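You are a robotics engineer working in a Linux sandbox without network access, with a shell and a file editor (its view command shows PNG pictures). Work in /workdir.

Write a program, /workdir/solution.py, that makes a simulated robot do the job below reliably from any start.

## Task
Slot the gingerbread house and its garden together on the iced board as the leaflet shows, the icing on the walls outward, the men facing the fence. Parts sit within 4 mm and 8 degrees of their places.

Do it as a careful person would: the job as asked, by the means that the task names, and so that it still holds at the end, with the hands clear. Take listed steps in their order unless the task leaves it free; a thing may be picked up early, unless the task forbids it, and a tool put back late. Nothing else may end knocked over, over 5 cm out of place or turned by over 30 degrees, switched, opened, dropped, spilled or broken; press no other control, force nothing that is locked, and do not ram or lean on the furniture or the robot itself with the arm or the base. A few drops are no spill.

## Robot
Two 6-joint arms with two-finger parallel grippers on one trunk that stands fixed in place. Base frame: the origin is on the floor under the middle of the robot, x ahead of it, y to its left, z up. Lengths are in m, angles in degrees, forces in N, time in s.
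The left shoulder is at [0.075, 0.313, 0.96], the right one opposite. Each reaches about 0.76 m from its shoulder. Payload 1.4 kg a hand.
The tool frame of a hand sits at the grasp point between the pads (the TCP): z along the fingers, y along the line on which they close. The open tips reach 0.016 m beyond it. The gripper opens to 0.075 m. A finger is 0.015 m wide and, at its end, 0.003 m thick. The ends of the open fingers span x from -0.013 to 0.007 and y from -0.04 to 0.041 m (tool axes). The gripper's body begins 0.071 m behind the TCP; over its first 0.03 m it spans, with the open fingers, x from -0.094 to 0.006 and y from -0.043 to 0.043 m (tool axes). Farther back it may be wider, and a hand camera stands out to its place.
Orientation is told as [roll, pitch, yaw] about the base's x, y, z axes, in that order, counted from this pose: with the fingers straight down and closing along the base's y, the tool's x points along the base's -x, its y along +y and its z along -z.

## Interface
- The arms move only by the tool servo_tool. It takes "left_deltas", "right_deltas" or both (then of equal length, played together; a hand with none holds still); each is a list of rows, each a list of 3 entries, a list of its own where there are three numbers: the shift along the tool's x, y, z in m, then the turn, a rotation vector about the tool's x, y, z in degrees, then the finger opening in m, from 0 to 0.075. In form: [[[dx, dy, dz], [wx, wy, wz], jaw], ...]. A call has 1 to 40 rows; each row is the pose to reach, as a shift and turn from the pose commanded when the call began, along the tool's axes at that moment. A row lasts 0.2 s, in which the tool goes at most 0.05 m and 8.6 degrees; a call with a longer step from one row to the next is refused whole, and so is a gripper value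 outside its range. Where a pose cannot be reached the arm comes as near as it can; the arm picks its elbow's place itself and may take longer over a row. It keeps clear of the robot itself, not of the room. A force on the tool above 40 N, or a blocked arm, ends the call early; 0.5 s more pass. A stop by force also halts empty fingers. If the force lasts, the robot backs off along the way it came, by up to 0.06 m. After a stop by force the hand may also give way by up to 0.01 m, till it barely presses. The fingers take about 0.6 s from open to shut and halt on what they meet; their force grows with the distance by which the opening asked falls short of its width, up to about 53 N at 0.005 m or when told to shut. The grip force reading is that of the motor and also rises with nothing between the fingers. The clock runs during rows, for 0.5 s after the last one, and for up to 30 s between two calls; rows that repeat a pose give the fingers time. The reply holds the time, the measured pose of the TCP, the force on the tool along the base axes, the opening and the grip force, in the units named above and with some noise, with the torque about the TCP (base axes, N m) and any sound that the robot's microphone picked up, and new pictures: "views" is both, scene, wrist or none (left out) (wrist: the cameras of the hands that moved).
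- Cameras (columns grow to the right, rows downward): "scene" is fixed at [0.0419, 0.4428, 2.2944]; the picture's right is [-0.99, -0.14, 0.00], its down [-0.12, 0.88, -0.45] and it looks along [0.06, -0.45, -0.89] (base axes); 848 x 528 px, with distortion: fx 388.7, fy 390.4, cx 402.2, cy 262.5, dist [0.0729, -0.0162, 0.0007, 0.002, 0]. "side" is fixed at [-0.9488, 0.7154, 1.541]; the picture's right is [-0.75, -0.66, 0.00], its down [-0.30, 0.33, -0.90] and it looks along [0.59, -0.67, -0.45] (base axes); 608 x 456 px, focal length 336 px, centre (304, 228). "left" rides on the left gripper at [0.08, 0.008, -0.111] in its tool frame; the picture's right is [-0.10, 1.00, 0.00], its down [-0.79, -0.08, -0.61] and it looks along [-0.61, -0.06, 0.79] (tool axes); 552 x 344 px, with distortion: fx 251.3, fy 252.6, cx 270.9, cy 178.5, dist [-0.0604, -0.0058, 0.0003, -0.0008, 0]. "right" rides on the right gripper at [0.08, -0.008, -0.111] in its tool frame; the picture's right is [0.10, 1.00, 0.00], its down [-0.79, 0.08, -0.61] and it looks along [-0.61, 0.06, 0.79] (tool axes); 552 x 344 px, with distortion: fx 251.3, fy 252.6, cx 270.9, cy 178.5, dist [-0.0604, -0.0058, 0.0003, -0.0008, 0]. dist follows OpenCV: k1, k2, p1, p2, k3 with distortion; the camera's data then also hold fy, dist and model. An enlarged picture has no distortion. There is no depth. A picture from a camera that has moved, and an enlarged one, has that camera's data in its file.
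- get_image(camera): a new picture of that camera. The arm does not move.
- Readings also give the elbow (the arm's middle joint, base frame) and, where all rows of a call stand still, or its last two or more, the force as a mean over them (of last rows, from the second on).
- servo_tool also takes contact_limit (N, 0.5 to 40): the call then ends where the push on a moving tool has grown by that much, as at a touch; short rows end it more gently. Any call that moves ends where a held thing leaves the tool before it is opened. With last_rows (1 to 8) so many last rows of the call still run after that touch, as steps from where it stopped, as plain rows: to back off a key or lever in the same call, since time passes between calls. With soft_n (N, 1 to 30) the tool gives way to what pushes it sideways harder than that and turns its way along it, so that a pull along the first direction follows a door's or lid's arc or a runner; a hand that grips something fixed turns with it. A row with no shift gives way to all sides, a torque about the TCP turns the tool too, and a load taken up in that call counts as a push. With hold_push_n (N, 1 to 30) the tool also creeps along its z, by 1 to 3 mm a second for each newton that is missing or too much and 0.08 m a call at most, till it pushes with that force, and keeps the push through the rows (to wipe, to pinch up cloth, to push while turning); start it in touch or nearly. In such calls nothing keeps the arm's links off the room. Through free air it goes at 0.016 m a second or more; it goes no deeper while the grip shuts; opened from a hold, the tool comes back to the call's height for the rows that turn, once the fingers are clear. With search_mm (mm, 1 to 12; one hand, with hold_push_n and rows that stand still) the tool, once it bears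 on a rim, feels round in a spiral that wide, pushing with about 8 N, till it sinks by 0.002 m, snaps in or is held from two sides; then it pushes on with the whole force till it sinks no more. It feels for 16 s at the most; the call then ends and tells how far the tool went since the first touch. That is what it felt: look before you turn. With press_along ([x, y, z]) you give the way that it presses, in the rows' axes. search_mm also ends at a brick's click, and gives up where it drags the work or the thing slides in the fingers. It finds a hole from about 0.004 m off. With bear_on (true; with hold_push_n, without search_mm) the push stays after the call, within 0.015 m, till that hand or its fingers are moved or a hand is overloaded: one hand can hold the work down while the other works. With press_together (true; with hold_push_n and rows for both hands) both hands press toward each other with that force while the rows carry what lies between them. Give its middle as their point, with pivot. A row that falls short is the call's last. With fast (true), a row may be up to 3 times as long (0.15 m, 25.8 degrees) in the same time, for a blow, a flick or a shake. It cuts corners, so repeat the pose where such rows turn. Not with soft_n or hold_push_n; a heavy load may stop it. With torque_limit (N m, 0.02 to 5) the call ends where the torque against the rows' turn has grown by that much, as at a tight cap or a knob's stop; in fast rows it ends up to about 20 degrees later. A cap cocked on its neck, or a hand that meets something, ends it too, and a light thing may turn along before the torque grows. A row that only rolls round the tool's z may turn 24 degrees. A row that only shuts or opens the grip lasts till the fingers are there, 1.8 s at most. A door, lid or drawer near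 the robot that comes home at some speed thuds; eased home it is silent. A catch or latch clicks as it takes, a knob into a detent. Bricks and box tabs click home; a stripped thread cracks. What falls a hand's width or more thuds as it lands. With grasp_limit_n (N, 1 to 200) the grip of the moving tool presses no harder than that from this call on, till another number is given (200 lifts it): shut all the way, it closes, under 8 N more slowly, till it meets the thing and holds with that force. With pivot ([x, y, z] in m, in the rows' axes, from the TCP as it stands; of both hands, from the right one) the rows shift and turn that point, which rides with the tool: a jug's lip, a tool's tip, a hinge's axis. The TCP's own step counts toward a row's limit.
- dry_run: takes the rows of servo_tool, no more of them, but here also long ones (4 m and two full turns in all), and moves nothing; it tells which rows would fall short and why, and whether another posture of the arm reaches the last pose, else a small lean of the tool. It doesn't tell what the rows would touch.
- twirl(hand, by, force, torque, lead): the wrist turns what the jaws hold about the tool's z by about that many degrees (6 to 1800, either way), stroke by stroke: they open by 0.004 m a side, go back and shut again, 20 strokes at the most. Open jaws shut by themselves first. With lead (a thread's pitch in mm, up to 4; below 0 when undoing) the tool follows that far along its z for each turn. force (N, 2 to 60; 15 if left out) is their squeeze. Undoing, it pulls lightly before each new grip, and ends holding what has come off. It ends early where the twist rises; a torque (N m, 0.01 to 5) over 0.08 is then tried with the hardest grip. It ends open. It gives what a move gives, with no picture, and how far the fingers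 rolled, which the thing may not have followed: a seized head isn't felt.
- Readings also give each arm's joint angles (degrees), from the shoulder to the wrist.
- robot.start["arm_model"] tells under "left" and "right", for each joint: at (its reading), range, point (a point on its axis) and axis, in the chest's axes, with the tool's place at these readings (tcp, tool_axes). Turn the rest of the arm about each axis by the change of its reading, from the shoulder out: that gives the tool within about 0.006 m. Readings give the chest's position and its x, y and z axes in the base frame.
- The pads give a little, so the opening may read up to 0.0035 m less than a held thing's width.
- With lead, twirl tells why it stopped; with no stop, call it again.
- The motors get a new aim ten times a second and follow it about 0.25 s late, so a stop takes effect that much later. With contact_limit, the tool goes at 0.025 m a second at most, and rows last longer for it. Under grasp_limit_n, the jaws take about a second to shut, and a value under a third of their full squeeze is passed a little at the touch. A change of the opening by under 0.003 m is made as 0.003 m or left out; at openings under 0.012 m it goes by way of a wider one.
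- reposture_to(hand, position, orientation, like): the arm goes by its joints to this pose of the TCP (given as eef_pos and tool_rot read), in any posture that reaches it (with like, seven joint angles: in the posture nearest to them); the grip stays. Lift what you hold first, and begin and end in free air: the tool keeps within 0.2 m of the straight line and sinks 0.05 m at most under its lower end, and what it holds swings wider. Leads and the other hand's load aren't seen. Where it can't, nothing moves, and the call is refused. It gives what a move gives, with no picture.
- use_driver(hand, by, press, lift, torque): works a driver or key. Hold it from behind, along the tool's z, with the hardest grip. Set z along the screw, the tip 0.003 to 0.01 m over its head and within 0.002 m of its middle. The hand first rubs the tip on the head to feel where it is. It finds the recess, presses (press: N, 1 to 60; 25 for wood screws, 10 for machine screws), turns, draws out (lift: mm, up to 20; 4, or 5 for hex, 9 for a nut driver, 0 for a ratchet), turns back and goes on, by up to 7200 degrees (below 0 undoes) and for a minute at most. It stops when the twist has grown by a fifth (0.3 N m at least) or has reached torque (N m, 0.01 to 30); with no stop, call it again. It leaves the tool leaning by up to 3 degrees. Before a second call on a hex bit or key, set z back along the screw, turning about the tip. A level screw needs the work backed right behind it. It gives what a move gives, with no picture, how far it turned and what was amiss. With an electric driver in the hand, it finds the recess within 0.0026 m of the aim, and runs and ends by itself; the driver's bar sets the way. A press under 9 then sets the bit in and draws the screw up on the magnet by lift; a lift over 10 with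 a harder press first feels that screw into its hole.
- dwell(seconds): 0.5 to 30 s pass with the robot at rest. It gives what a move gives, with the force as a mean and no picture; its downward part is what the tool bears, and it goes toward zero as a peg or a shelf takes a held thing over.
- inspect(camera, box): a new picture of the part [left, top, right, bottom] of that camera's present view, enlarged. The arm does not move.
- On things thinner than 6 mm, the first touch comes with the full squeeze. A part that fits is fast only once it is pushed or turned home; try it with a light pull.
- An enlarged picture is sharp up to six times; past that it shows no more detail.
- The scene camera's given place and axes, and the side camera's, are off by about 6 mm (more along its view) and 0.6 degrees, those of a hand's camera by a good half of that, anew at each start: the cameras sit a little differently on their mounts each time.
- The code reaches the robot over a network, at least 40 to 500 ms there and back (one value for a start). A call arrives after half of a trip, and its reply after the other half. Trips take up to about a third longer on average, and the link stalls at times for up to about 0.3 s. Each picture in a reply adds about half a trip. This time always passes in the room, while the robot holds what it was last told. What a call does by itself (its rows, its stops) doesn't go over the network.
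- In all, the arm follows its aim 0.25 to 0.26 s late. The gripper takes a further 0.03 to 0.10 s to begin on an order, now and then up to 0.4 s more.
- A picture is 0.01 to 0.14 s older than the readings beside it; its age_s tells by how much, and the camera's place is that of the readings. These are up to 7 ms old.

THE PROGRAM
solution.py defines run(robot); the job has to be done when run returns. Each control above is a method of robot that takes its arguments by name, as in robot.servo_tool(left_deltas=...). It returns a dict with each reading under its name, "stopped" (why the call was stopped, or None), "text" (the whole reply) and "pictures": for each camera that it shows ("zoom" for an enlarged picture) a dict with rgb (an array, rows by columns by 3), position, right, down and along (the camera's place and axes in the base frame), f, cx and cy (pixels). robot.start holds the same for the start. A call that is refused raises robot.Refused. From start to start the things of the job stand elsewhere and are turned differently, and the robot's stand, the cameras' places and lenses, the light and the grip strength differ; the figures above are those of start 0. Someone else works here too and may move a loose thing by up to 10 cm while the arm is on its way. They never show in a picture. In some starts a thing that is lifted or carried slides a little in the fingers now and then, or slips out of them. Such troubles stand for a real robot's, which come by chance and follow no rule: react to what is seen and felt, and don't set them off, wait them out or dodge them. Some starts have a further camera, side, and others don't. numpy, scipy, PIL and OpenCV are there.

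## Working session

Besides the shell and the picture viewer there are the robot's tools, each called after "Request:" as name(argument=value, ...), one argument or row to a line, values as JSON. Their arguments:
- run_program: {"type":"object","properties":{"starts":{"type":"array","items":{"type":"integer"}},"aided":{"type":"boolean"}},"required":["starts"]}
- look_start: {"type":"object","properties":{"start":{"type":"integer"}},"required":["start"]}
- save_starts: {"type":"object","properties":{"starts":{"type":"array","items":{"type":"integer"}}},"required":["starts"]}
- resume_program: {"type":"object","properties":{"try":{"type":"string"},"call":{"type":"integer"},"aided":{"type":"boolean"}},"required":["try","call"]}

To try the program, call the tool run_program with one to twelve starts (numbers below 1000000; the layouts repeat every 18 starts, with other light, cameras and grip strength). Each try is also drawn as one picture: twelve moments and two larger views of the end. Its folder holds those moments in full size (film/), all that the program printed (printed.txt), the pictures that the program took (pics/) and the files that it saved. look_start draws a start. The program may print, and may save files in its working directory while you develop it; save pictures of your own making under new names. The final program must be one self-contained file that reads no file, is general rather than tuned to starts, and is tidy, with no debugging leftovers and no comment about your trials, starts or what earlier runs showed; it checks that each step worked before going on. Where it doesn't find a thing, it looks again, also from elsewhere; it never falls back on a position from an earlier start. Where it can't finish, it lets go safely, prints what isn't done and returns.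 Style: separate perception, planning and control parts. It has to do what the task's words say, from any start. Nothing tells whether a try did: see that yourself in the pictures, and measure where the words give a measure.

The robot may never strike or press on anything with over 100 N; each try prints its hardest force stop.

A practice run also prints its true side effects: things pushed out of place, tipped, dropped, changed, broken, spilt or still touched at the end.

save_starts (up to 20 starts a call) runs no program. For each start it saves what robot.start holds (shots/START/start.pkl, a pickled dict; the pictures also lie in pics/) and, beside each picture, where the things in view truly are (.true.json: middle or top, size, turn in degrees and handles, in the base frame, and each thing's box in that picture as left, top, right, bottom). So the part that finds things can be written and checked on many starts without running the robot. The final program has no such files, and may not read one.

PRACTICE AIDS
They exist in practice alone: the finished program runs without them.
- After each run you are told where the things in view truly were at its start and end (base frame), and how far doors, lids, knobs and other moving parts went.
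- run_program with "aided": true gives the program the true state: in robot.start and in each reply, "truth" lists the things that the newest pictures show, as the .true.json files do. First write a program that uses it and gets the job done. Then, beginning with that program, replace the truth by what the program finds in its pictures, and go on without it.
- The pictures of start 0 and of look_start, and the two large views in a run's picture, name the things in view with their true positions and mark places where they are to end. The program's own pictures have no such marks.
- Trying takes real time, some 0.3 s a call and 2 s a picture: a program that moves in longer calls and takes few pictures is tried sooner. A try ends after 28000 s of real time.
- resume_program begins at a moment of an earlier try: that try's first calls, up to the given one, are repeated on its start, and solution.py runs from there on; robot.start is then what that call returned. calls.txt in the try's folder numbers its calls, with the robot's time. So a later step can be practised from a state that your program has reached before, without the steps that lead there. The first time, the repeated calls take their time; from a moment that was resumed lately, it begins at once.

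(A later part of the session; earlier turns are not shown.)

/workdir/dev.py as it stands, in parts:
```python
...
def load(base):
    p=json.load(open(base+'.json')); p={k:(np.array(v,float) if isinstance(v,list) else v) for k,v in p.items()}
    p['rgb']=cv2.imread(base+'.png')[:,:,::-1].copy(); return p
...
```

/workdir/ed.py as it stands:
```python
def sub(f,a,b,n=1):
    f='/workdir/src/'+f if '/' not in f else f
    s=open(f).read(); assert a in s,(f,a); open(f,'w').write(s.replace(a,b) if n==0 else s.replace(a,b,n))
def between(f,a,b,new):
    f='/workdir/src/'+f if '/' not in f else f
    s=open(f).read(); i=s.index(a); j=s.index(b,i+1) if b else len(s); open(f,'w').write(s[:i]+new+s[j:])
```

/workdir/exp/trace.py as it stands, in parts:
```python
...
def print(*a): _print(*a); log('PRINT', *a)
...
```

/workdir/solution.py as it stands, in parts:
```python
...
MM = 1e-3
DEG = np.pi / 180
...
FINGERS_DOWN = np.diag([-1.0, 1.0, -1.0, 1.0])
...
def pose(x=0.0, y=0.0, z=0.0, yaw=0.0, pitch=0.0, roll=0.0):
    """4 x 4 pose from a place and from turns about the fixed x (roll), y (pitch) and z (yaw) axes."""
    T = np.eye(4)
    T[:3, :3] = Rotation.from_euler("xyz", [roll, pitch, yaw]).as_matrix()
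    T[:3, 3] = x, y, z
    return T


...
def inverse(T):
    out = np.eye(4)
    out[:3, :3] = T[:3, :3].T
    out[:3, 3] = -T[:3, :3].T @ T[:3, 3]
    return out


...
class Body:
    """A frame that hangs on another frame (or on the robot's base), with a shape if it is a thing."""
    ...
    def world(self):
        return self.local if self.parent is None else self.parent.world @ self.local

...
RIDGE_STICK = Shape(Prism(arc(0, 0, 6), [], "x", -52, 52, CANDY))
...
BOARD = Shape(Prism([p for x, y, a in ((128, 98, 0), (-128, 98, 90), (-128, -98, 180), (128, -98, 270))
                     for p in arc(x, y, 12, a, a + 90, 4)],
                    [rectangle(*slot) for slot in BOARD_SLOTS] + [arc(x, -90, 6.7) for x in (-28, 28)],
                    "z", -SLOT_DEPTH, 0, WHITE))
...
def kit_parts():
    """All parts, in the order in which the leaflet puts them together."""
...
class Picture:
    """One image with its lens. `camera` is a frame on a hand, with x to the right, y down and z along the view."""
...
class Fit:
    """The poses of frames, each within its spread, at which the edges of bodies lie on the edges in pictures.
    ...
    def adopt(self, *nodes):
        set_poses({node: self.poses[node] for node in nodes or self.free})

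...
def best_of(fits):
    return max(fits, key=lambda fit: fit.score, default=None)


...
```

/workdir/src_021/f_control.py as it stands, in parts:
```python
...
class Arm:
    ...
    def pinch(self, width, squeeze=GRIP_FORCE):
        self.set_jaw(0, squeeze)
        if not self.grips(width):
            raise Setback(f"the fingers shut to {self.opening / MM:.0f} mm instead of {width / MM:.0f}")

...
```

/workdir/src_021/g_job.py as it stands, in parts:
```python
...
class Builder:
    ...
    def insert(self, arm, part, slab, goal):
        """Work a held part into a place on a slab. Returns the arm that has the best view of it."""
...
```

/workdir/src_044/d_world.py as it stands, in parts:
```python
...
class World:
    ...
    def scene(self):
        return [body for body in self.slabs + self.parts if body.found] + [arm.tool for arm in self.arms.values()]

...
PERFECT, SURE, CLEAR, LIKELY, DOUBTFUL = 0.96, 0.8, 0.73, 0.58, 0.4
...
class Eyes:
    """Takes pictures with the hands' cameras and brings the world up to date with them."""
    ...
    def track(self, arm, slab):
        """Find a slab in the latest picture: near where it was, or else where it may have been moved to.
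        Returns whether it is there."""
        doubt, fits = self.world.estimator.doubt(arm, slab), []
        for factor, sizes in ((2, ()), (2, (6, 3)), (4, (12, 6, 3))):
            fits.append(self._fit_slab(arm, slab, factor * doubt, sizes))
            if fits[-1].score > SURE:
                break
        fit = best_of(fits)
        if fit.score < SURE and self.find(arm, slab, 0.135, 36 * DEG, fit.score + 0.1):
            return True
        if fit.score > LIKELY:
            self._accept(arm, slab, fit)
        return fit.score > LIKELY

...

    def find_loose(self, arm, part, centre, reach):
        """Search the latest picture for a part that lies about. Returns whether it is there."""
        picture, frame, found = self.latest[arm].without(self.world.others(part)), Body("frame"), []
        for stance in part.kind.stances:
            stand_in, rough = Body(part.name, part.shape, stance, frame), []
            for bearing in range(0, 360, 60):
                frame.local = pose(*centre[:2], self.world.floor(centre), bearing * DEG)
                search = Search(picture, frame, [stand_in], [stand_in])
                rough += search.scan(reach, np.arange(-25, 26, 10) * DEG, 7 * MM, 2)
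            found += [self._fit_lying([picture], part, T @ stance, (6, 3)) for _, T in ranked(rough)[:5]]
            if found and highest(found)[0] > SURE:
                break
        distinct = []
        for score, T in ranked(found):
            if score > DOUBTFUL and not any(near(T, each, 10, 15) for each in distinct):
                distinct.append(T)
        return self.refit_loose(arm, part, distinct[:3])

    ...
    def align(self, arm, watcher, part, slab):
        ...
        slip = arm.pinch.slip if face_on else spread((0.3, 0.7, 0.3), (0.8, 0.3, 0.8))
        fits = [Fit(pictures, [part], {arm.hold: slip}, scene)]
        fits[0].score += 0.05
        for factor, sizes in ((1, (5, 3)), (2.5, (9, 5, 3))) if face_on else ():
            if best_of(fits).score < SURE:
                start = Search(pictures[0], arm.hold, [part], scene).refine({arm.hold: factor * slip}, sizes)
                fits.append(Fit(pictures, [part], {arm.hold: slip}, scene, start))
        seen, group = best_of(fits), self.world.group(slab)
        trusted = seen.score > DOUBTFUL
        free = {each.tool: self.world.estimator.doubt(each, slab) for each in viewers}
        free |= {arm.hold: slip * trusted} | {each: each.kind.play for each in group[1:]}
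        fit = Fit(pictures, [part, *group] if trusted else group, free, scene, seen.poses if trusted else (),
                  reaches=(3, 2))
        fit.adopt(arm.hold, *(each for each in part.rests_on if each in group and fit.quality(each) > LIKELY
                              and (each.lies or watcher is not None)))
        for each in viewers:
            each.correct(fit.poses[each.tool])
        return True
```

```bash
cd /workdir && sed -n '/^class Seating/,$p' src/f_control.py; grep -n "^OVERSHOOT\|OVERSHOOT" src/*.py | head -5; cat exp.sh; grep -il "straighten.*ridge" runs/0[34]*/printed.txt runs/0[34]*/*.txt 2>/dev/null | head; ls runs/038_start504
```

```text
class Seating:
    """Works a held part down into its place. Heights, shifts and forces are in the axes of that place."""

    PRESS, NUDGE = 1.6, 1.8

    def __init__(self, arm, part, slab, goal):
        self.arm, self.part, self.slab, self.goal = arm, part, slab, goal
        self.slant, self.aim, self.final = Slant(), np.zeros(3), slab.shape is BOARD
        self.slack = 0.003 if self.final and not part.kind.presses else 0.006

    def tool(self, height, shift=0.0, turn=(0, 0, 0), corner=np.zeros(3)):
        """The tool's pose with the part so high over its place, shifted, and turned about a corner."""
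        moved = from_step(np.r_[corner + self.aim + shift + height * UP, turn]) @ pose(*-corner)
        return self.slab.world @ self.goal @ moved @ inverse(self.arm.held)

    def slanted(self, slant, height, share=1.0):
        return self.tool(height, -slant.setbacks.sum(0), slant.turn * share, slant.corner)

    def start(self, height):
        return self.slanted(self.slant, height)

    def offset(self):
        """How far the corner that goes first is from its place."""
        return apply(inverse(self.slab.world @ self.goal) @ self.part.world, self.slant.corner) - self.slant.corner

    def height(self):
        return self.offset()[2]

    def push(self, steps):
        axes = (self.slab.world @ self.goal)[:3, :3]
        self.arm.push(apply(self.arm.held, self.slant.corner), [(T, axes @ force, rows) for T, force, rows in steps])

    def sink(self, level, slant, presses=()):
        """Go down step by step to a height. Returns False if the part sticks above it, also to a light press
        and to these harder ones. The first of them has to take it into its opening."""
        entry = self.part.kind.entry
        step, forces, stage = max(0.0045, entry / 6), (0, self.PRESS, *presses), 0
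        while self.height() > level + 0.002:
            before, force = self.height(), forces[stage]
            height = max(before - (0.002 if force else step), level - 0.001)
            self.push([(self.slanted(slant, height), -force * UP, 2 if force <= self.PRESS else 4)])
            if before - self.height() > min(step, before - level) / 2:
                stage *= force > self.PRESS
            elif force == forces[-1] or force > self.PRESS and self.height() > entry - 0.002:
                return False
            else:
                stage += 1
        return True

    def hover(self):
        """Hold the part, slanted, just over its opening. Returns whether it gets there."""
        height = self.part.kind.entry + 0.005
        self.arm.line(self.start(max(height, self.height() - 0.008)), pace=0.008)
        if not self.sink(height + 0.002, self.slant):
            return False
        self.arm.settle(self.start(height), apply(self.arm.held, self.part.kind.foot), 0.003)
        return True

    def enter(self):
        """Set the low corner into the opening, slide it up to the sides, and set the part upright."""
        slant, level = self.slant, self.part.kind.entry
        shift, down = -slant.setbacks.sum(0), -self.PRESS * UP
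        steps = [(self.start(level - 0.002), 0 * UP, 3), (self.start(level - 0.002), down / 2, 1)]
        for way, setback in zip(slant.ways, slant.setbacks):
            shift = shift + setback + way * MM
            T = self.tool(level - 0.0025, shift, slant.turn, slant.corner)
            steps += [(T, self.NUDGE * way + down / 2, 4), (T, self.NUDGE * way + down / 2, 1),
                      (T, 0.3 * self.NUDGE * way + down, 2)]
        upright = self.tool(level - 0.004, shift, corner=slant.corner)
        self.push(steps + [(upright, 0.3 * self.NUDGE * slant.ways.sum(0) + down, 4)])

    def allow_for_slide(self):
        """A part that meets something just above its opening has slid down in the fingers by so much.
        Returns False if it is too high for that."""
        above = self.height() - self.part.kind.entry
        if 0.003 < above < 0.016:
            down = -above * (self.slab.world @ self.goal)[:3, 2] @ self.arm.tool.world[:3, :3]
            self.arm.hold.local = shifted(self.arm.hold.local, down)
        return above < 0.016

    def sweep(self, way):
        """A part has come to lie on top of its pegs. Set it down well to one side and slide it across under a light
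        press: the pegs go along as far as their play lets them, and then it finds them."""
        way = way * np.copysign(1, self.offset() @ way)
        self.arm.line(self.tool(self.part.kind.entry + 0.005, self.offset() * [1, 1, 0]), pace=0.005)
        self.aim = -0.006 * way
        if self.hover():
            self.sink(0, Slant())
            for reach in np.arange(-2, 15, 4) * MM:
                if self.height() < self.slack or self.offset() @ way < reach - 0.011:
                    break
                onward = self.tool(self.height() - 0.002, reach * way - self.aim)
                self.push([(onward, self.PRESS * (0.4 * way - UP), 5)])
            self.aim = -0.0015 * way
            self.arm.line(self.tool(self.height()), pace=0.003)
            self.sink(0, Slant())

    def press_home(self):
        """Press a tight fit in till it sinks no more."""
        self.sink(-0.008, Slant(), self.part.kind.presses)

    def work_home(self):
        """Bring the part in; where it sticks, lift it a little and try beside that spot. Returns whether it is home."""
        kind, slides = self.part.kind, len(self.slant.ways) > 0
        lead = self.final * self.part.follows() @ self.goal[:3, :3] * [1, 1, 0]
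        for self.aim in lead + kind.pecks:
            if self.height() < kind.entry - 0.009:
                self.arm.line(self.tool(self.height() + 0.006), pace=0.004)
            elif not (self.hover() or slides and self.allow_for_slide() and self.hover()):
                return False
            elif slides:
                self.enter()
            if kind.presses and self.height() < kind.entry + 0.002:
                self.press_home()
            else:
                self.sink(0, Slant())
            if self.height() < self.slack:
                return True
        if kind.pegged and self.final:
            self.sweep(kind.ridge)
        return self.height() < self.slack

    def lies_home(self):
        """Whether all of the part's foot is down in its place."""
        foot = self.part.kind.foot
        off = apply(inverse(self.slab.world @ self.goal) @ self.part.world, foot) - foot
        return off[:, 2].max() < self.slack + 0.0005 and np.abs(off).max() < 0.008

    def set_straight(self, past):
        """Bring the top of a part that is home to where it belongs, and with it the parts that it rests on. As these
        have play, go a little past that: by so much at the most."""
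        self.aim, self.slant = np.zeros(3), Slant()
        height = self.height()
        off = (self.arm.tool.world - self.tool(height))[:3, 3] @ (self.slab.world @ self.goal)[:3, :3] * [1, 1, 0]
        self.aim = -unit(off) * min(np.linalg.norm(off) / 4, past)
        for _ in range(3):
            if np.linalg.norm((self.tool(self.height()) - self.arm.tool.world)[:3, 3]) > 0.0013:
                self.arm.line(self.tool(height), pace=0.003)
src/g_job.py:12:OVERSHOOT = 0.002
src/g_job.py:380:    def let_go(self, seating, past=OVERSHOOT):
src/g_job.py:464:        before, past = self.nudges.get(part, (0 * shift, OVERSHOOT))
#!/bin/bash
# usage: exp.sh [file.py]  -> solution.py = src/[a-y] + tracing + file (may redefine main(B))
cat src/[a-y]_*.py exp/snap.py exp/trace.py $1 > solution.py
runs/034_start209/log.txt
runs/037_start316/log.txt
runs/037_start318/log.txt
runs/038_start521/log.txt
calls.txt
film.png
joints.pkl
log.txt
o_001_find.jpg
o_002_find.jpg
o_003_find.jpg
o_004_find.jpg
o_005_refit.jpg
o_005_refit_z.jpg
o_006_loose.jpg
o_007_refit.jpg
o_007_refit_z.jpg
o_008_loose.jpg
o_009_refit.jpg
o_009_refit_z.jpg
o_010_refit.jpg
o_010_refit_z.jpg
o_011_loose.jpg
o_012_refit.jpg
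o_012_refit_z.jpg
o_013_find.jpg
o_014_refit.jpg
o_014_refit_z.jpg
o_015_align.jpg
o_016_watch.jpg
o_016_watch_z.jpg
o_017_align.jpg
o_018_align.jpg
o_019_watch.jpg
o_019_watch_z.jpg
o_020_align.jpg
o_021_exam.jpg
o_021_exam_z.jpg
o_022_refit.jpg
o_022_refit_z.jpg
o_023_loose.jpg
o_024_refit.jpg
o_024_refit_z.jpg
o_025_refit.jpg
o_025_refit_z.jpg
o_026_align.jpg
o_027_watch.jpg
o_027_watch_z.jpg
o_028_held.jpg
o_029_align.jpg
o_030_watch.jpg
o_030_watch_z.jpg
o_031_held.jpg
o_032_align.jpg
o_033_watch.jpg
o_033_watch_z.jpg
o_034_align.jpg
o_035_exam.jpg
o_035_exam_z.jpg
o_036_align.jpg
o_037_watch.jpg
o_037_watch_z.jpg
o_038_align.jpg
o_039_watch.jpg
o_039_watch_z.jpg
o_040_exam.jpg
o_040_exam_z.jpg
o_041_exam.jpg
o_041_exam_z.jpg
o_042_exam.jpg
o_042_exam_z.jpg
o_043_exam.jpg
o_043_exam_z.jpg
o_044_align.jpg
o_045_watch.jpg
o_045_watch_z.jpg
o_046_exam.jpg
o_046_exam_z.jpg
o_047_exam.jpg
o_047_exam_z.jpg
o_048_exam.jpg
o_048_exam_z.jpg
o_049_exam.jpg
o_049_exam_z.jpg
o_050_exam.jpg
o_050_exam_z.jpg
o_051_align.jpg
o_052_watch.jpg
o_052_watch_z.jpg
o_053_align.jpg
o_054_watch.jpg
o_054_watch_z.jpg
o_055_exam.jpg
o_055_exam_z.jpg
o_056_refit.jpg
o_056_refit_z.jpg
o_057_align.jpg
o_058_watch.jpg
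o_058_watch_z.jpg
o_059_align.jpg
o_060_align.jpg
o_061_exam.jpg
o_061_exam_z.jpg
o_062_refit.jpg
o_062_refit_z.jpg
o_063_align.jpg
o_064_watch.jpg
o_064_watch_z.jpg
o_065_align.jpg
o_066_watch.jpg
o_066_watch_z.jpg
o_067_align.jpg
o_068_watch.jpg
o_068_watch_z.jpg
o_069_exam.jpg
o_069_exam_z.jpg
o_070_exam.jpg
o_070_exam_z.jpg
o_071_refit.jpg
o_071_refit_z.jpg
o_072_find.jpg
o_073_align.jpg
o_074_watch.jpg
o_074_watch_z.jpg
o_075_exam.jpg
o_075_exam_z.jpg
o_076_exam.jpg
o_076_exam_z.jpg
o_077_exam.jpg
o_077_exam_z.jpg
o_078_exam.jpg
o_078_exam_z.jpg
o_079_exam.jpg
o_079_exam_z.jpg
o_080_align.jpg
o_081_watch.jpg
o_081_watch_z.jpg
o_082_align.jpg
o_083_exam.jpg
o_083_exam_z.jpg
o_084_find.jpg
o_085_align.jpg
o_086_watch.jpg
o_086_watch_z.jpg
o_087_exam.jpg
o_087_exam_z.jpg
o_088_exam.jpg
o_088_exam_z.jpg
o_089_exam.jpg
o_089_exam_z.jpg
o_090_align.jpg
o_091_watch.jpg
o_091_watch_z.jpg
o_092_align.jpg
o_093_exam.jpg
o_093_exam_z.jpg
o_094_align.jpg
o_095_watch.jpg
o_095_watch_z.jpg
o_096_align.jpg
o_097_exam.jpg
o_097_exam_z.jpg
o_098_align.jpg
o_099_watch.jpg
o_099_watch_z.jpg
o_100_align.jpg
o_101_exam.jpg
o_101_exam_z.jpg
o_102_align.jpg
o_103_watch.jpg
o_103_watch_z.jpg
o_104_align.jpg
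o_105_exam.jpg
o_105_exam_z.jpg
o_106_align.jpg
o_107_watch.jpg
o_107_watch_z.jpg
o_108_align.jpg
o_109_exam.jpg
o_109_exam_z.jpg
o_110_align.jpg
o_111_watch.jpg
o_111_watch_z.jpg
o_112_align.jpg
o_113_exam.jpg
o_113_exam_z.jpg
o_114_exam.jpg
o_114_exam_z.jpg
o_115_exam.jpg
o_115_exam_z.jpg
o_116_exam.jpg
o_116_exam_z.jpg
o_117_exam.jpg
o_117_exam_z.jpg
o_118_exam.jpg
o_118_exam_z.jpg
o_119_exam.jpg
o_119_exam_z.jpg
o_120_exam.jpg
o_120_exam_z.jpg
o_121_exam.jpg
o_121_exam_z.jpg
o_122_exam.jpg
o_122_exam_z.jpg
o_123_exam.jpg
o_123_exam_z.jpg
o_124_exam.jpg
o_124_exam_z.jpg
o_125_exam.jpg
o_125_exam_z.jpg
o_126_exam.jpg
o_126_exam_z.jpg
o_127_exam.jpg
o_127_exam_z.jpg
o_128_exam.jpg
o_128_exam_z.jpg
printed.txt
snaps.pkl
solution.py
```

```bash
cd /workdir && for r in 034_start209 037_start316 037_start318 038_start521; do echo == $r; grep -i "ridge" runs/$r/log.txt | grep -i "exam\|straighten\|setback" | cut -c1-170 | head -14; done; cat exp/trace.py | head -70
```

```text
== 034_start209
  770   examine left ridge stick 0.71 [-8.9 0.3 -1.1 0.0 0.4 0.2] OFF #62 
  781   examine right ridge stick 0.93 [-0.0 0.6 2.5 0.0 0.4 -0.2] sits #63 
 1361   examine left ridge stick 0.89 [-1.1 1.7 -1.1 0.0 0.1 -0.1] sits #109 
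 1493   examine left ridge stick 0.96 [-1.0 2.1 -0.7 0.0 0.1 -0.4] sits #138 
 1579   examine right ridge stick 0.89 [-3.6 0.8 1.4 0.0 0.0 -0.2] OFF #160 
 1583   examine right ridge stick 0.93 [-2.8 0.1 1.7 0.0 0.3 -0.1] OFF #161 
 1583   > straighten ridge stick
 1612   straighten ridge stick done (4.1s)
 1635   examine right ridge stick 0.92 [-0.3 0.7 2.2 -0.0 -0.2 -0.3] sits #165 
 1677   examine left ridge stick 0.90 [-0.1 1.1 -1.2 -0.0 -0.1 -0.2] sits #173 
== 037_start316
  980   examine left ridge stick 0.85 [-7.3 -0.3 -0.2 -0.0 -0.2 0.2] OFF #85 
  990   examine right ridge stick 0.88 [-7.6 -0.3 0.8 0.0 0.1 -0.6] OFF #86 
  993   examine right ridge stick 0.93 [-5.5 -0.3 2.6 0.0 0.1 -0.7] OFF #87 
 1053   examine right ridge stick 0.92 [-3.7 0.1 1.1 -0.0 -0.0 -0.7] OFF #92 
 1056   examine right ridge stick 0.87 [-2.7 0.1 0.3 -0.0 0.4 -0.3] sits #93 
 1056   > straighten ridge stick
 1083   straighten ridge stick done (1.8s)
 1133   examine right ridge stick 0.93 [-0.4 -0.5 1.2 0.0 0.1 -0.5] sits #98 
 1676   examine left ridge stick 0.94 [0.3 0.0 2.0 -0.0 1.7 -1.1] sits #140 
== 037_start318
 1560   examine left ridge stick 0.94 [1.7 0.1 -1.7 -0.0 -0.1 0.2] sits #116 
 2231   examine left ridge stick 0.92 [3.2 -1.8 -1.4 0.0 -0.3 -0.2] OFF #160 
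 2253   examine right ridge stick 0.92 [3.8 -0.6 -0.1 -0.0 -0.6 -0.1] OFF #170 
 2261   examine right ridge stick 0.94 [3.8 -0.6 0.9 0.0 -0.4 -0.2] OFF #174 
 2265   examine right ridge stick 0.93 [2.3 -0.8 2.9 -0.0 -0.3 -0.2] OFF #175 
 2265   > straighten ridge stick
 2296   straighten ridge stick done (1.2s)
 2320   examine right ridge stick 0.93 [-0.2 0.7 1.8 0.0 0.2 -0.3] sits #178 
 2363   examine left ridge stick 0.95 [1.0 -1.2 2.4 0.0 1.2 0.0] sits #186 
== 038_start521
  739   examine left ridge stick 0.92 [5.9 0.3 0.3 -0.0 0.0 0.3] OFF #61 
  748   examine right ridge stick 0.83 [5.7 0.4 0.8 0.0 0.3 0.1] OFF #62 
  750   examine right ridge stick 0.91 [4.4 -0.8 2.2 0.0 -0.1 0.1] OFF #63 
  760   examine right ridge stick 0.91 [2.8 -1.1 2.6 0.0 0.1 0.2] OFF #65 
  762   examine right ridge stick 0.89 [2.8 -0.5 2.6 0.0 -0.0 0.1] OFF #66 
  762   > straighten ridge stick
  784   straighten ridge stick done (1.3s)
  806   examine right ridge stick 0.93 [1.6 0.1 2.5 -0.0 -2.0 0.0] sits #69 
 1322   examine left ridge stick 0.94 [0.4 0.4 -0.3 0.0 -0.0 0.1] sits #108 


# ---------- development tracing (not part of the final file) ----------
import time, traceback, pickle, os
np.set_printoptions(precision=1, suppress=True, linewidth=200)
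LOG = open('log.txt', 'w', buffering=1); DEV = dict(t=0, n=0, B=None, goal=None, calls=0, depth=0)
_print = print
def log(*a): _print('%5.0f' % DEV['t'], ' ' * DEV['depth'], *a, file=LOG)
def mmdeg(s): return '[%s]' % ' '.join('%.1f' % v for v in np.r_[s[:3] / MM, s[3:] / DEG])
def overlay(pic, contours, name, k=2):
    im = cv2.resize(np.clip(pic.rgb, 0, 255).astype('u1'), None, fx=k, fy=k, interpolation=cv2.INTER_CUBIC)
    for c in contours:
        if c.picture is pic and len(c.points):
            for p, m, s, cr in zip(c.pixels(), c.misfit(), c.strength, c.crease):
                col = ((0, 200, 255) if cr else (0, 255, 0)) if s > 0.1 and abs(m) < 1.3 else (255, 0, 255)
                cv2.circle(im, (int((p[0] * k - .5) * 16), int((p[1] * k - .5) * 16)), 16, col, -1, cv2.LINE_AA, 4)
    cv2.imwrite('o_%s.jpg' % name, im[:, :, ::-1], [1, 85])
def traced(cls, name, after=None, before=None):
    f = getattr(cls, name)
    def g(self, *a, **k):
        names = ' '.join(x.name for x in a if hasattr(x, 'name'))
        if before: log('>', name, names); before(self, *a)
        t = time.process_time(); DEV['depth'] += 1
        try: r = f(self, *a, **k)
        finally: DEV['depth'] -= 1
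        if after:
            s = after(self, r, *a)
            if s is not None: log(name, names, s, '(%.1fs)' % (time.process_time() - t) if time.process_time() - t > .6 else '')
        return r
    setattr(cls, name, g)
_fit_init = Fit.__init__
def fit_init(self, pictures, *a, **k): _fit_init(self, pictures, *a, **k); DEV['fit'] = self; self.pictures = pictures; self.pic_list = pictures
Fit.__init__ = fit_init
_enl = Eyes.enlarged
def enlarged(self, arm, points): DEV['zoom'] = _enl(self, arm, points); return DEV['zoom']
Eyes.enlarged = enlarged
def shot(arm, tag, extra=()):
    DEV['n'] += 1; B = DEV['B']; scene = B.world.scene(); z = DEV.get('zoom')
    for pic, end in ((B.eyes.latest[arm], ''), (z, '_z')):
        if pic is None or pic.camera is not arm.camera: continue
        cs = [Contour(pic, b, scene) for b in scene if b.shape is not GRIPPER]
        for c in cs: c.match(3)
        overlay(pic, cs, '%03d_%s%s' % (DEV['n'], tag, end))
        if end: DEV['zoom'] = None
    return '#%d' % DEV['n']
def err(arm):
    if arm.load is None or DEV['goal'] is None: return None
    return mmdeg(gap(DEV['slab'].world @ DEV['goal'], arm.load.world))
def slabs(s): return '%.3f %.3f %.1f' % (*s.world[:2, 3], yaw_of(s.world) / DEG)
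_read = Arm.read
import re
def read(self, reply):
    if reply is not DEV.get('reply') and 'text' in reply:
        odd = [l for l in reply['text'].splitlines() if not re.match(r'(time_s|left_|right_|chest|picture|(left|right) joints allow|$)', l)]
        if odd and DEV['B']: log('TEXT', odd)
    _read(self, reply); DEV['t'] = reply['time_s']; DEV['calls'] += 1; DEV['reply'] = reply
Arm.read = read
traced(Eyes, '_fit_slab', lambda s, r, *a: DEV.setdefault('q', []).append('%.2f' % r.score))
traced(Eyes, '_fit_lying', lambda s, r, *a: DEV.setdefault('q', []).append('%.2f' % r[0]))
_best = best_of
def best_of(fits):
    f = _best(fits); DEV['best'] = f.score if f else 0; return f
def quals(): return ','.join(DEV.pop('q', []))
traced(Eyes, 'track', lambda s, r, arm, slab: '%s %s %s res %s' % (r, quals(), slabs(slab), mmdeg(to_step(arm.residual))) + ('' if r else shot(arm, 'track')))
traced(Eyes, 'find', lambda s, r, arm, slab, *a: '%s %s %s %s %s' % (r, quals(), slabs(slab), arm.offsets / DEG, shot(arm, 'find')))
traced(Eyes, 'find_loose', lambda s, r, arm, part, *a: '%s %s %s z%.3f %s' % (r, quals(), slabs(part), part.world[2, 3], shot(arm, 'loose')))
traced(Eyes, 'refit_loose', lambda s, r, arm, part, *a: '%s %s mid %s yaw %.0f up %s %s' % (r, quals(), part.middle / MM, yaw_of(part.world) / DEG, part.world[2, :3] * 100, shot(arm, 'refit')))
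traced(Eyes, '_turned_round', lambda s, r, *a: '%s' % r)
traced(Eyes, 'refit_held', lambda s, r, arm, part: '%.2f res %s %s' % (DEV['best'], mmdeg(to_step(arm.residual)), shot(arm, 'held')))
traced(Eyes, 'refit_seated', lambda s, r, arm, part: '%s %.2f %s %s' % (r, DEV['fit'].score, mmdeg(gap(part.seat, part.local)), '' if r else shot(arm, 'refit')))
```

```bash
cd /workdir && grep -n "hold.local\|self.hold" src/*.py | head; PYTHONPATH=. python - <<'E'
from ed import sub
f='src/d_world.py'
sub(f,'''    def find_loose(self, arm, part, centre, reach):''','''    def _on_ends(self, pictures, part, free, fit):
        """A fit of the ridge stick may have missed its ends. Returns the best of the fits beside it, along the stick."""
        shifts = (pose(x=shift * MM) for shift in (0, -3, 3, -6, 6, -9, 9))
        return best_of(Fit(pictures, [part], free, self.world.scene(), {node: fit.poses[node] @ T for node in free},
                           {node: fit.expected[node] @ T for node in free}, (5, 3, 2, 2)) for T in shifts)

    def find_loose(self, arm, part, centre, reach):''')
sub(f,'''        fit = best_of(fits)
        if fit.score > DOUBTFUL:
            fit.adopt()
        return fit.score - (CLEAR''','''        fit = best_of(fits)
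        if fit.score > DOUBTFUL:
            (self._on_ends(pictures, part, free, fit) if part.shape is RIDGE_STICK else fit).adopt()
        return fit.score - (CLEAR''')
sub(f,'''        trusted = seen.score > DOUBTFUL
''','''        trusted = seen.score > DOUBTFUL
        if trusted and face_on and part.shape is RIDGE_STICK:
            seen = self._on_ends(pictures, part, {arm.hold: slip}, seen)
''')
E
sed -i 's/"""A fit of the ridge stick may have missed its ends. Returns the best of the fits beside it, along the stick."""/"""A fit of the ridge stick may have missed its ends. Returns the best fit nearby along the stick."""/' src/d_world.py
cat src/[a-y]_*.py > solution.py; awk 'length>120' solution.py; time python exp/stick2.py
```

```text
src/d_world.py:140:        if self.holder(part) is not None:
src/d_world.py:141:            self.holder(part).load = None
src/f_control.py:47:        self.hold = Body("hold", None, None, self.tool)
src/f_control.py:66:        return self.hold.local @ self.load.local
src/f_control.py:209:        self.load, self.pinch, self.hold.local = part, grip.pinch, np.eye(4)
src/f_control.py:210:        part.parent, part.local, part.seat = self.hold, inverse(grip.pose @ from_step(off)), None
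src/f_control.py:321:            self.arm.hold.local = shifted(self.arm.hold.local, down)
722_832   -0.2/95 -0.2/95 -0.2/95 -0.2/94 -0.2/98 -0.2/97 -0.2/98 -0.2/93 -0.2/91 -0.2/95 -0.2/90
724_894   -0.5/93 -0.5/92 -0.5/92 -0.5/92 -0.5/86 -0.5/95 -0.5/96 -0.4/93 -0.5/92 -0.5/92 -0.5/85
724_896   -0.3/87 -0.3/95 -0.4/95 -0.4/95 -0.3/90 -0.3/98 -0.3/90 -0.3/90 -0.3/95 -0.4/95 -0.3/88
724_909   +0.5/91 +0.4/95 +0.5/90 +0.5/90 +0.5/98 +0.5/93 +0.5/93 +0.4/93 +0.4/95 +0.5/90 +0.5/95
726_1005  -0.2/91 -0.1/92 -0.1/92 -0.1/92 -0.0/94 -0.1/95 -0.2/94 -0.1/91 -0.1/92 -0.1/92 -0.0/91
726_1006  -0.0/85 -0.0/92 -0.1/91 -0.1/91 -0.1/94 -0.1/94 -0.6/91 -0.0/91 -0.0/92 -0.1/91 -0.1/91
726_1007  -0.7/93 -0.6/94 -0.6/93 -0.6/92 -0.5/97 -0.6/97 -0.7/96 -0.6/90 -0.6/94 -0.6/93 -0.5/94
726_1021  -0.2/94 -0.0/94 -0.0/90 -0.1/90 -0.1/97 -0.1/97 -0.2/97 -0.1/90 -0.1/91 -0.1/94 -0.1/94
727_976   -0.2/59 -0.5/58 -0.2/58 -0.2/61 -0.2/62 -0.2/61 -0.9/61 -1.1/60 -0.5/58 -2.5/58 -0.2/59
728_1181  +0.1/84 +0.1/91 +0.1/90 +0.1/91 +0.5/92 +0.1/92 +0.1/87 +0.5/89 +0.1/91 +0.1/90 +0.5/89
728_1221  -0.5/95 -0.4/95 -0.4/95 -0.4/95 -0.5/94 -0.4/98 -0.5/98 -0.4/91 -0.4/92 -0.4/93 -0.5/94
728_1222  -0.5/94 -0.5/94 -0.5/94 -0.5/94 -0.5/92 -0.5/97 -0.5/97 -0.5/90 -0.5/94 -0.5/90 -0.5/92
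728_962   -0.6/95 -0.6/95 -0.6/95 -0.6/91 -0.6/92 -0.6/98 -0.6/98 -0.6/99 -0.6/95 -0.6/95 -0.6/95
728_963   -0.6/96 -0.6/96 -0.6/96 -0.6/96 -0.6/92 -0.6/99 -0.6/99 -0.6/99 -0.6/96 -0.6/96 -0.6/92
731_875   -0.3/92 -0.4/93 -0.5/92 -0.2/91 -0.3/96 -0.5/97 -0.4/92 -0.5/92 -0.3/92 -0.5/92 -0.3/93
732_817   -0.2/89 -0.2/90 -0.2/90 -0.2/90 -0.3/97 -0.2/97 -0.3/91 -0.2/91 -0.2/94 -0.2/94 -0.3/95
732_818   -0.3/91 -0.3/95 -0.3/95 -0.3/94 -0.3/96 -0.3/98 -0.3/94 -0.3/94 -0.3/95 -0.3/95 -0.3/93
732_819   -0.3/95 -0.3/90 -0.2/90 -0.3/91 -0.3/98 -0.3/98 -0.3/98 -0.3/91 -0.2/94 -0.3/90 -0.3/95
733_863   -0.2/92 -0.2/92 -0.2/91 -0.2/92 -0.1/94 -0.2/94 -0.2/95 -0.2/94 -0.2/92 -0.2/91 -0.2/92
733_864   -0.2/92 -0.2/91 -0.2/92 -0.2/92 -0.2/90 -0.2/95 -0.2/95 -0.2/94 -0.2/91 -0.2/92 -0.2/91
733_865   -0.1/92 -0.0/93 -0.1/91 -0.1/91 -0.0/94 -0.1/95 -0.1/95 -0.1/91 -0.0/93 -0.1/91 -0.1/92
734_803   -0.0/92 +0.0/93 -0.0/93 -0.0/93 +0.0/96 -0.0/96 -0.0/95 +0.0/93 +0.0/93 -0.0/93 +0.0/93
734_804   -0.2/92 -0.2/92 -0.2/92 -0.2/92 -0.1/95 -0.2/95 -0.2/95 -0.7/93 -0.2/92 -0.2/92 -0.2/92
735_922   -0.2/92 -0.1/91 -0.1/93 -0.2/92 +0.0/94 -0.1/94 -0.2/95 +0.0/92 -1.0/91 -0.1/93 +0.0/91
736_825   -0.0/91 -0.0/93 -0.1/92 -0.0/90 -0.0/96 -0.1/96 -0.0/94 -1.5/95 -0.1/93 -0.1/92 -0.0/93
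736_826   +0.0/92 +0.0/93 +0.0/93 -1.3/92 +0.1/95 +0.0/96 +0.0/95 -1.5/93 -0.0/93 +0.0/93 +0.1/92
736_827   +0.1/91 +0.1/95 +0.0/95 +0.1/89 +0.1/98 +0.1/98 +0.1/94 +0.1/95 +0.0/93 -0.0/91 +0.1/95
736_840   +0.1/91 +0.2/91 +0.2/91 +0.2/91 +0.3/94 +0.2/94 +0.1/94 +0.2/90 +0.2/91 +0.2/91 +0.3/91
737_870   -0.7/79 -0.6/79 -0.6/80 -0.6/79 -0.5/74 -0.6/82 -0.7/82 -0.5/79 -0.6/79 -0.6/80 -0.5/74
737_871   -0.7/79 -0.5/81 -0.6/80 -0.6/80 -0.7/80 -0.6/82 -0.7/82 -0.5/79 -0.5/81 -0.6/80 -0.7/80
737_872   -0.4/81 -0.4/80 -0.4/80 -0.4/80 -0.3/79 -0.4/83 -0.4/84 -0.3/80 -0.4/80 -0.4/80 -0.3/76
[0.4 0.3 0.3 0.4 0.3 0.3 0.4 0.6 0.4 0.6 0.4]
real	1m12.586s
user	1m12.678s
sys	0m0.104s
```

```bash
cd /workdir && PYTHONPATH=. python - <<'E'
from ed import sub
f='src/d_world.py'
sub(f,'''        shifts = (pose(x=shift * MM) for shift in (0, -3, 3, -6, 6, -9, 9))
        return best_of(Fit(pictures, [part], free, self.world.scene(), {node: fit.poses[node] @ T for node in free},
                           {node: fit.expected[node] @ T for node in free}, (5, 3, 2, 2)) for T in shifts)
''','''        node, scene = fit.free[0], self.world.scene()
        axis = (inverse(node.world) @ part.world)[:3, 0]
        shifts = (pose(*axis * shift * MM) for shift in (0, -3, 3, -6, 6, -9, 9))
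        return best_of(Fit(pictures, [part], free, scene, {node: fit.poses[node] @ T}, {node: fit.expected[node] @ T},
                           (5, 3, 2, 2)) for T in shifts)
''')
E
cat src/[a-y]_*.py > solution.py; awk 'length>120' solution.py; python exp/stick2.py 5 | tail -3
cat > exp/stick3.py <<'E'
import glob,pickle,sys,types
sys.path.insert(0,'/workdir')
from solution import *
parts=kit_parts()[:8]
for f in sorted(glob.glob('exp/st/*.pkl'))[::8]:
    c,bal,cl,bl,pl,mid=pickle.load(open(f,'rb')); board=Body('board',BOARD,bl)
    for p,l in zip(parts,pl): p.parent,p.local,p.seat=board,l,p.goal
    pic=Picture(c,Body('camera',None,cl),bal); stick=parts[7]; row=[]
    eyes=Eyes.__new__(Eyes); eyes.world=types.SimpleNamespace(scene=lambda:[board,*parts])
    for d in (-8,-5,0,5,8):
        hold=Body('hold',None,None,Body('tool',None,bl@stick.goal@pose(x=(mid+d)*MM)@pose(pitch=35*DEG)@FINGERS_DOWN))
        stick.parent,stick.local,stick.seat=hold,inverse(pose(pitch=35*DEG)@FINGERS_DOWN),None
        free={hold:stick.kind.pinch.slip}; fit=Fit([pic],[stick],free,[board,*parts]); eyes._on_ends([pic],stick,free,fit).adopt()
        row.append(np.round((inverse(bl@stick.goal)@stick.world)[:3,3]/MM-[mid,0,0],1))
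    print(f,*row)
E
python exp/stick3.py; rm -rf src_045; cp -r src src_045
```

```text
736_826   +0.0/92 +0.0/93 +0.0/93 -1.3/92 +0.1/95 +0.0/96 +0.0/95 -1.5/93 -0.0/93 +0.0/93 +0.1/92
737_872   -0.4/81 -0.4/80 -0.4/80 -0.4/80 -0.3/79 -0.4/83 -0.4/84 -0.3/80 -0.4/80 -0.4/80 -0.3/76
[0.3 0.2 0.2 0.6 0.2 0.2 0.4 0.6 0.2 0.3 0.3]
exp/st/722_832.pkl [-2.   0.1  4.6] [-2.   0.1  4.5] [ 0.1 -0.2  2.7] [-1.9  0.   4.2] [-0.1  0.1  4.5]
exp/st/727_976.pkl [-1.2 -0.7  1. ] [-0.9 -0.6  0.6] [-0.8 -0.7  0.6] [-0.6 -0.6  0.1] [-1.5 -0.7  1.4]
exp/st/732_818.pkl [-0.8 -0.2  2.2] [-0.9 -0.1  2.5] [-0.8 -0.1  2.4] [-0.8 -0.2  2.3] [-0.8 -0.2  2.2]
exp/st/736_825.pkl [-0.5 -0.3  1.3] [-0.6 -0.2  1.5] [-0.6 -0.3  1.4] [-2.1 -0.2  1.9] [-0.5 -0.3  1.3]
```

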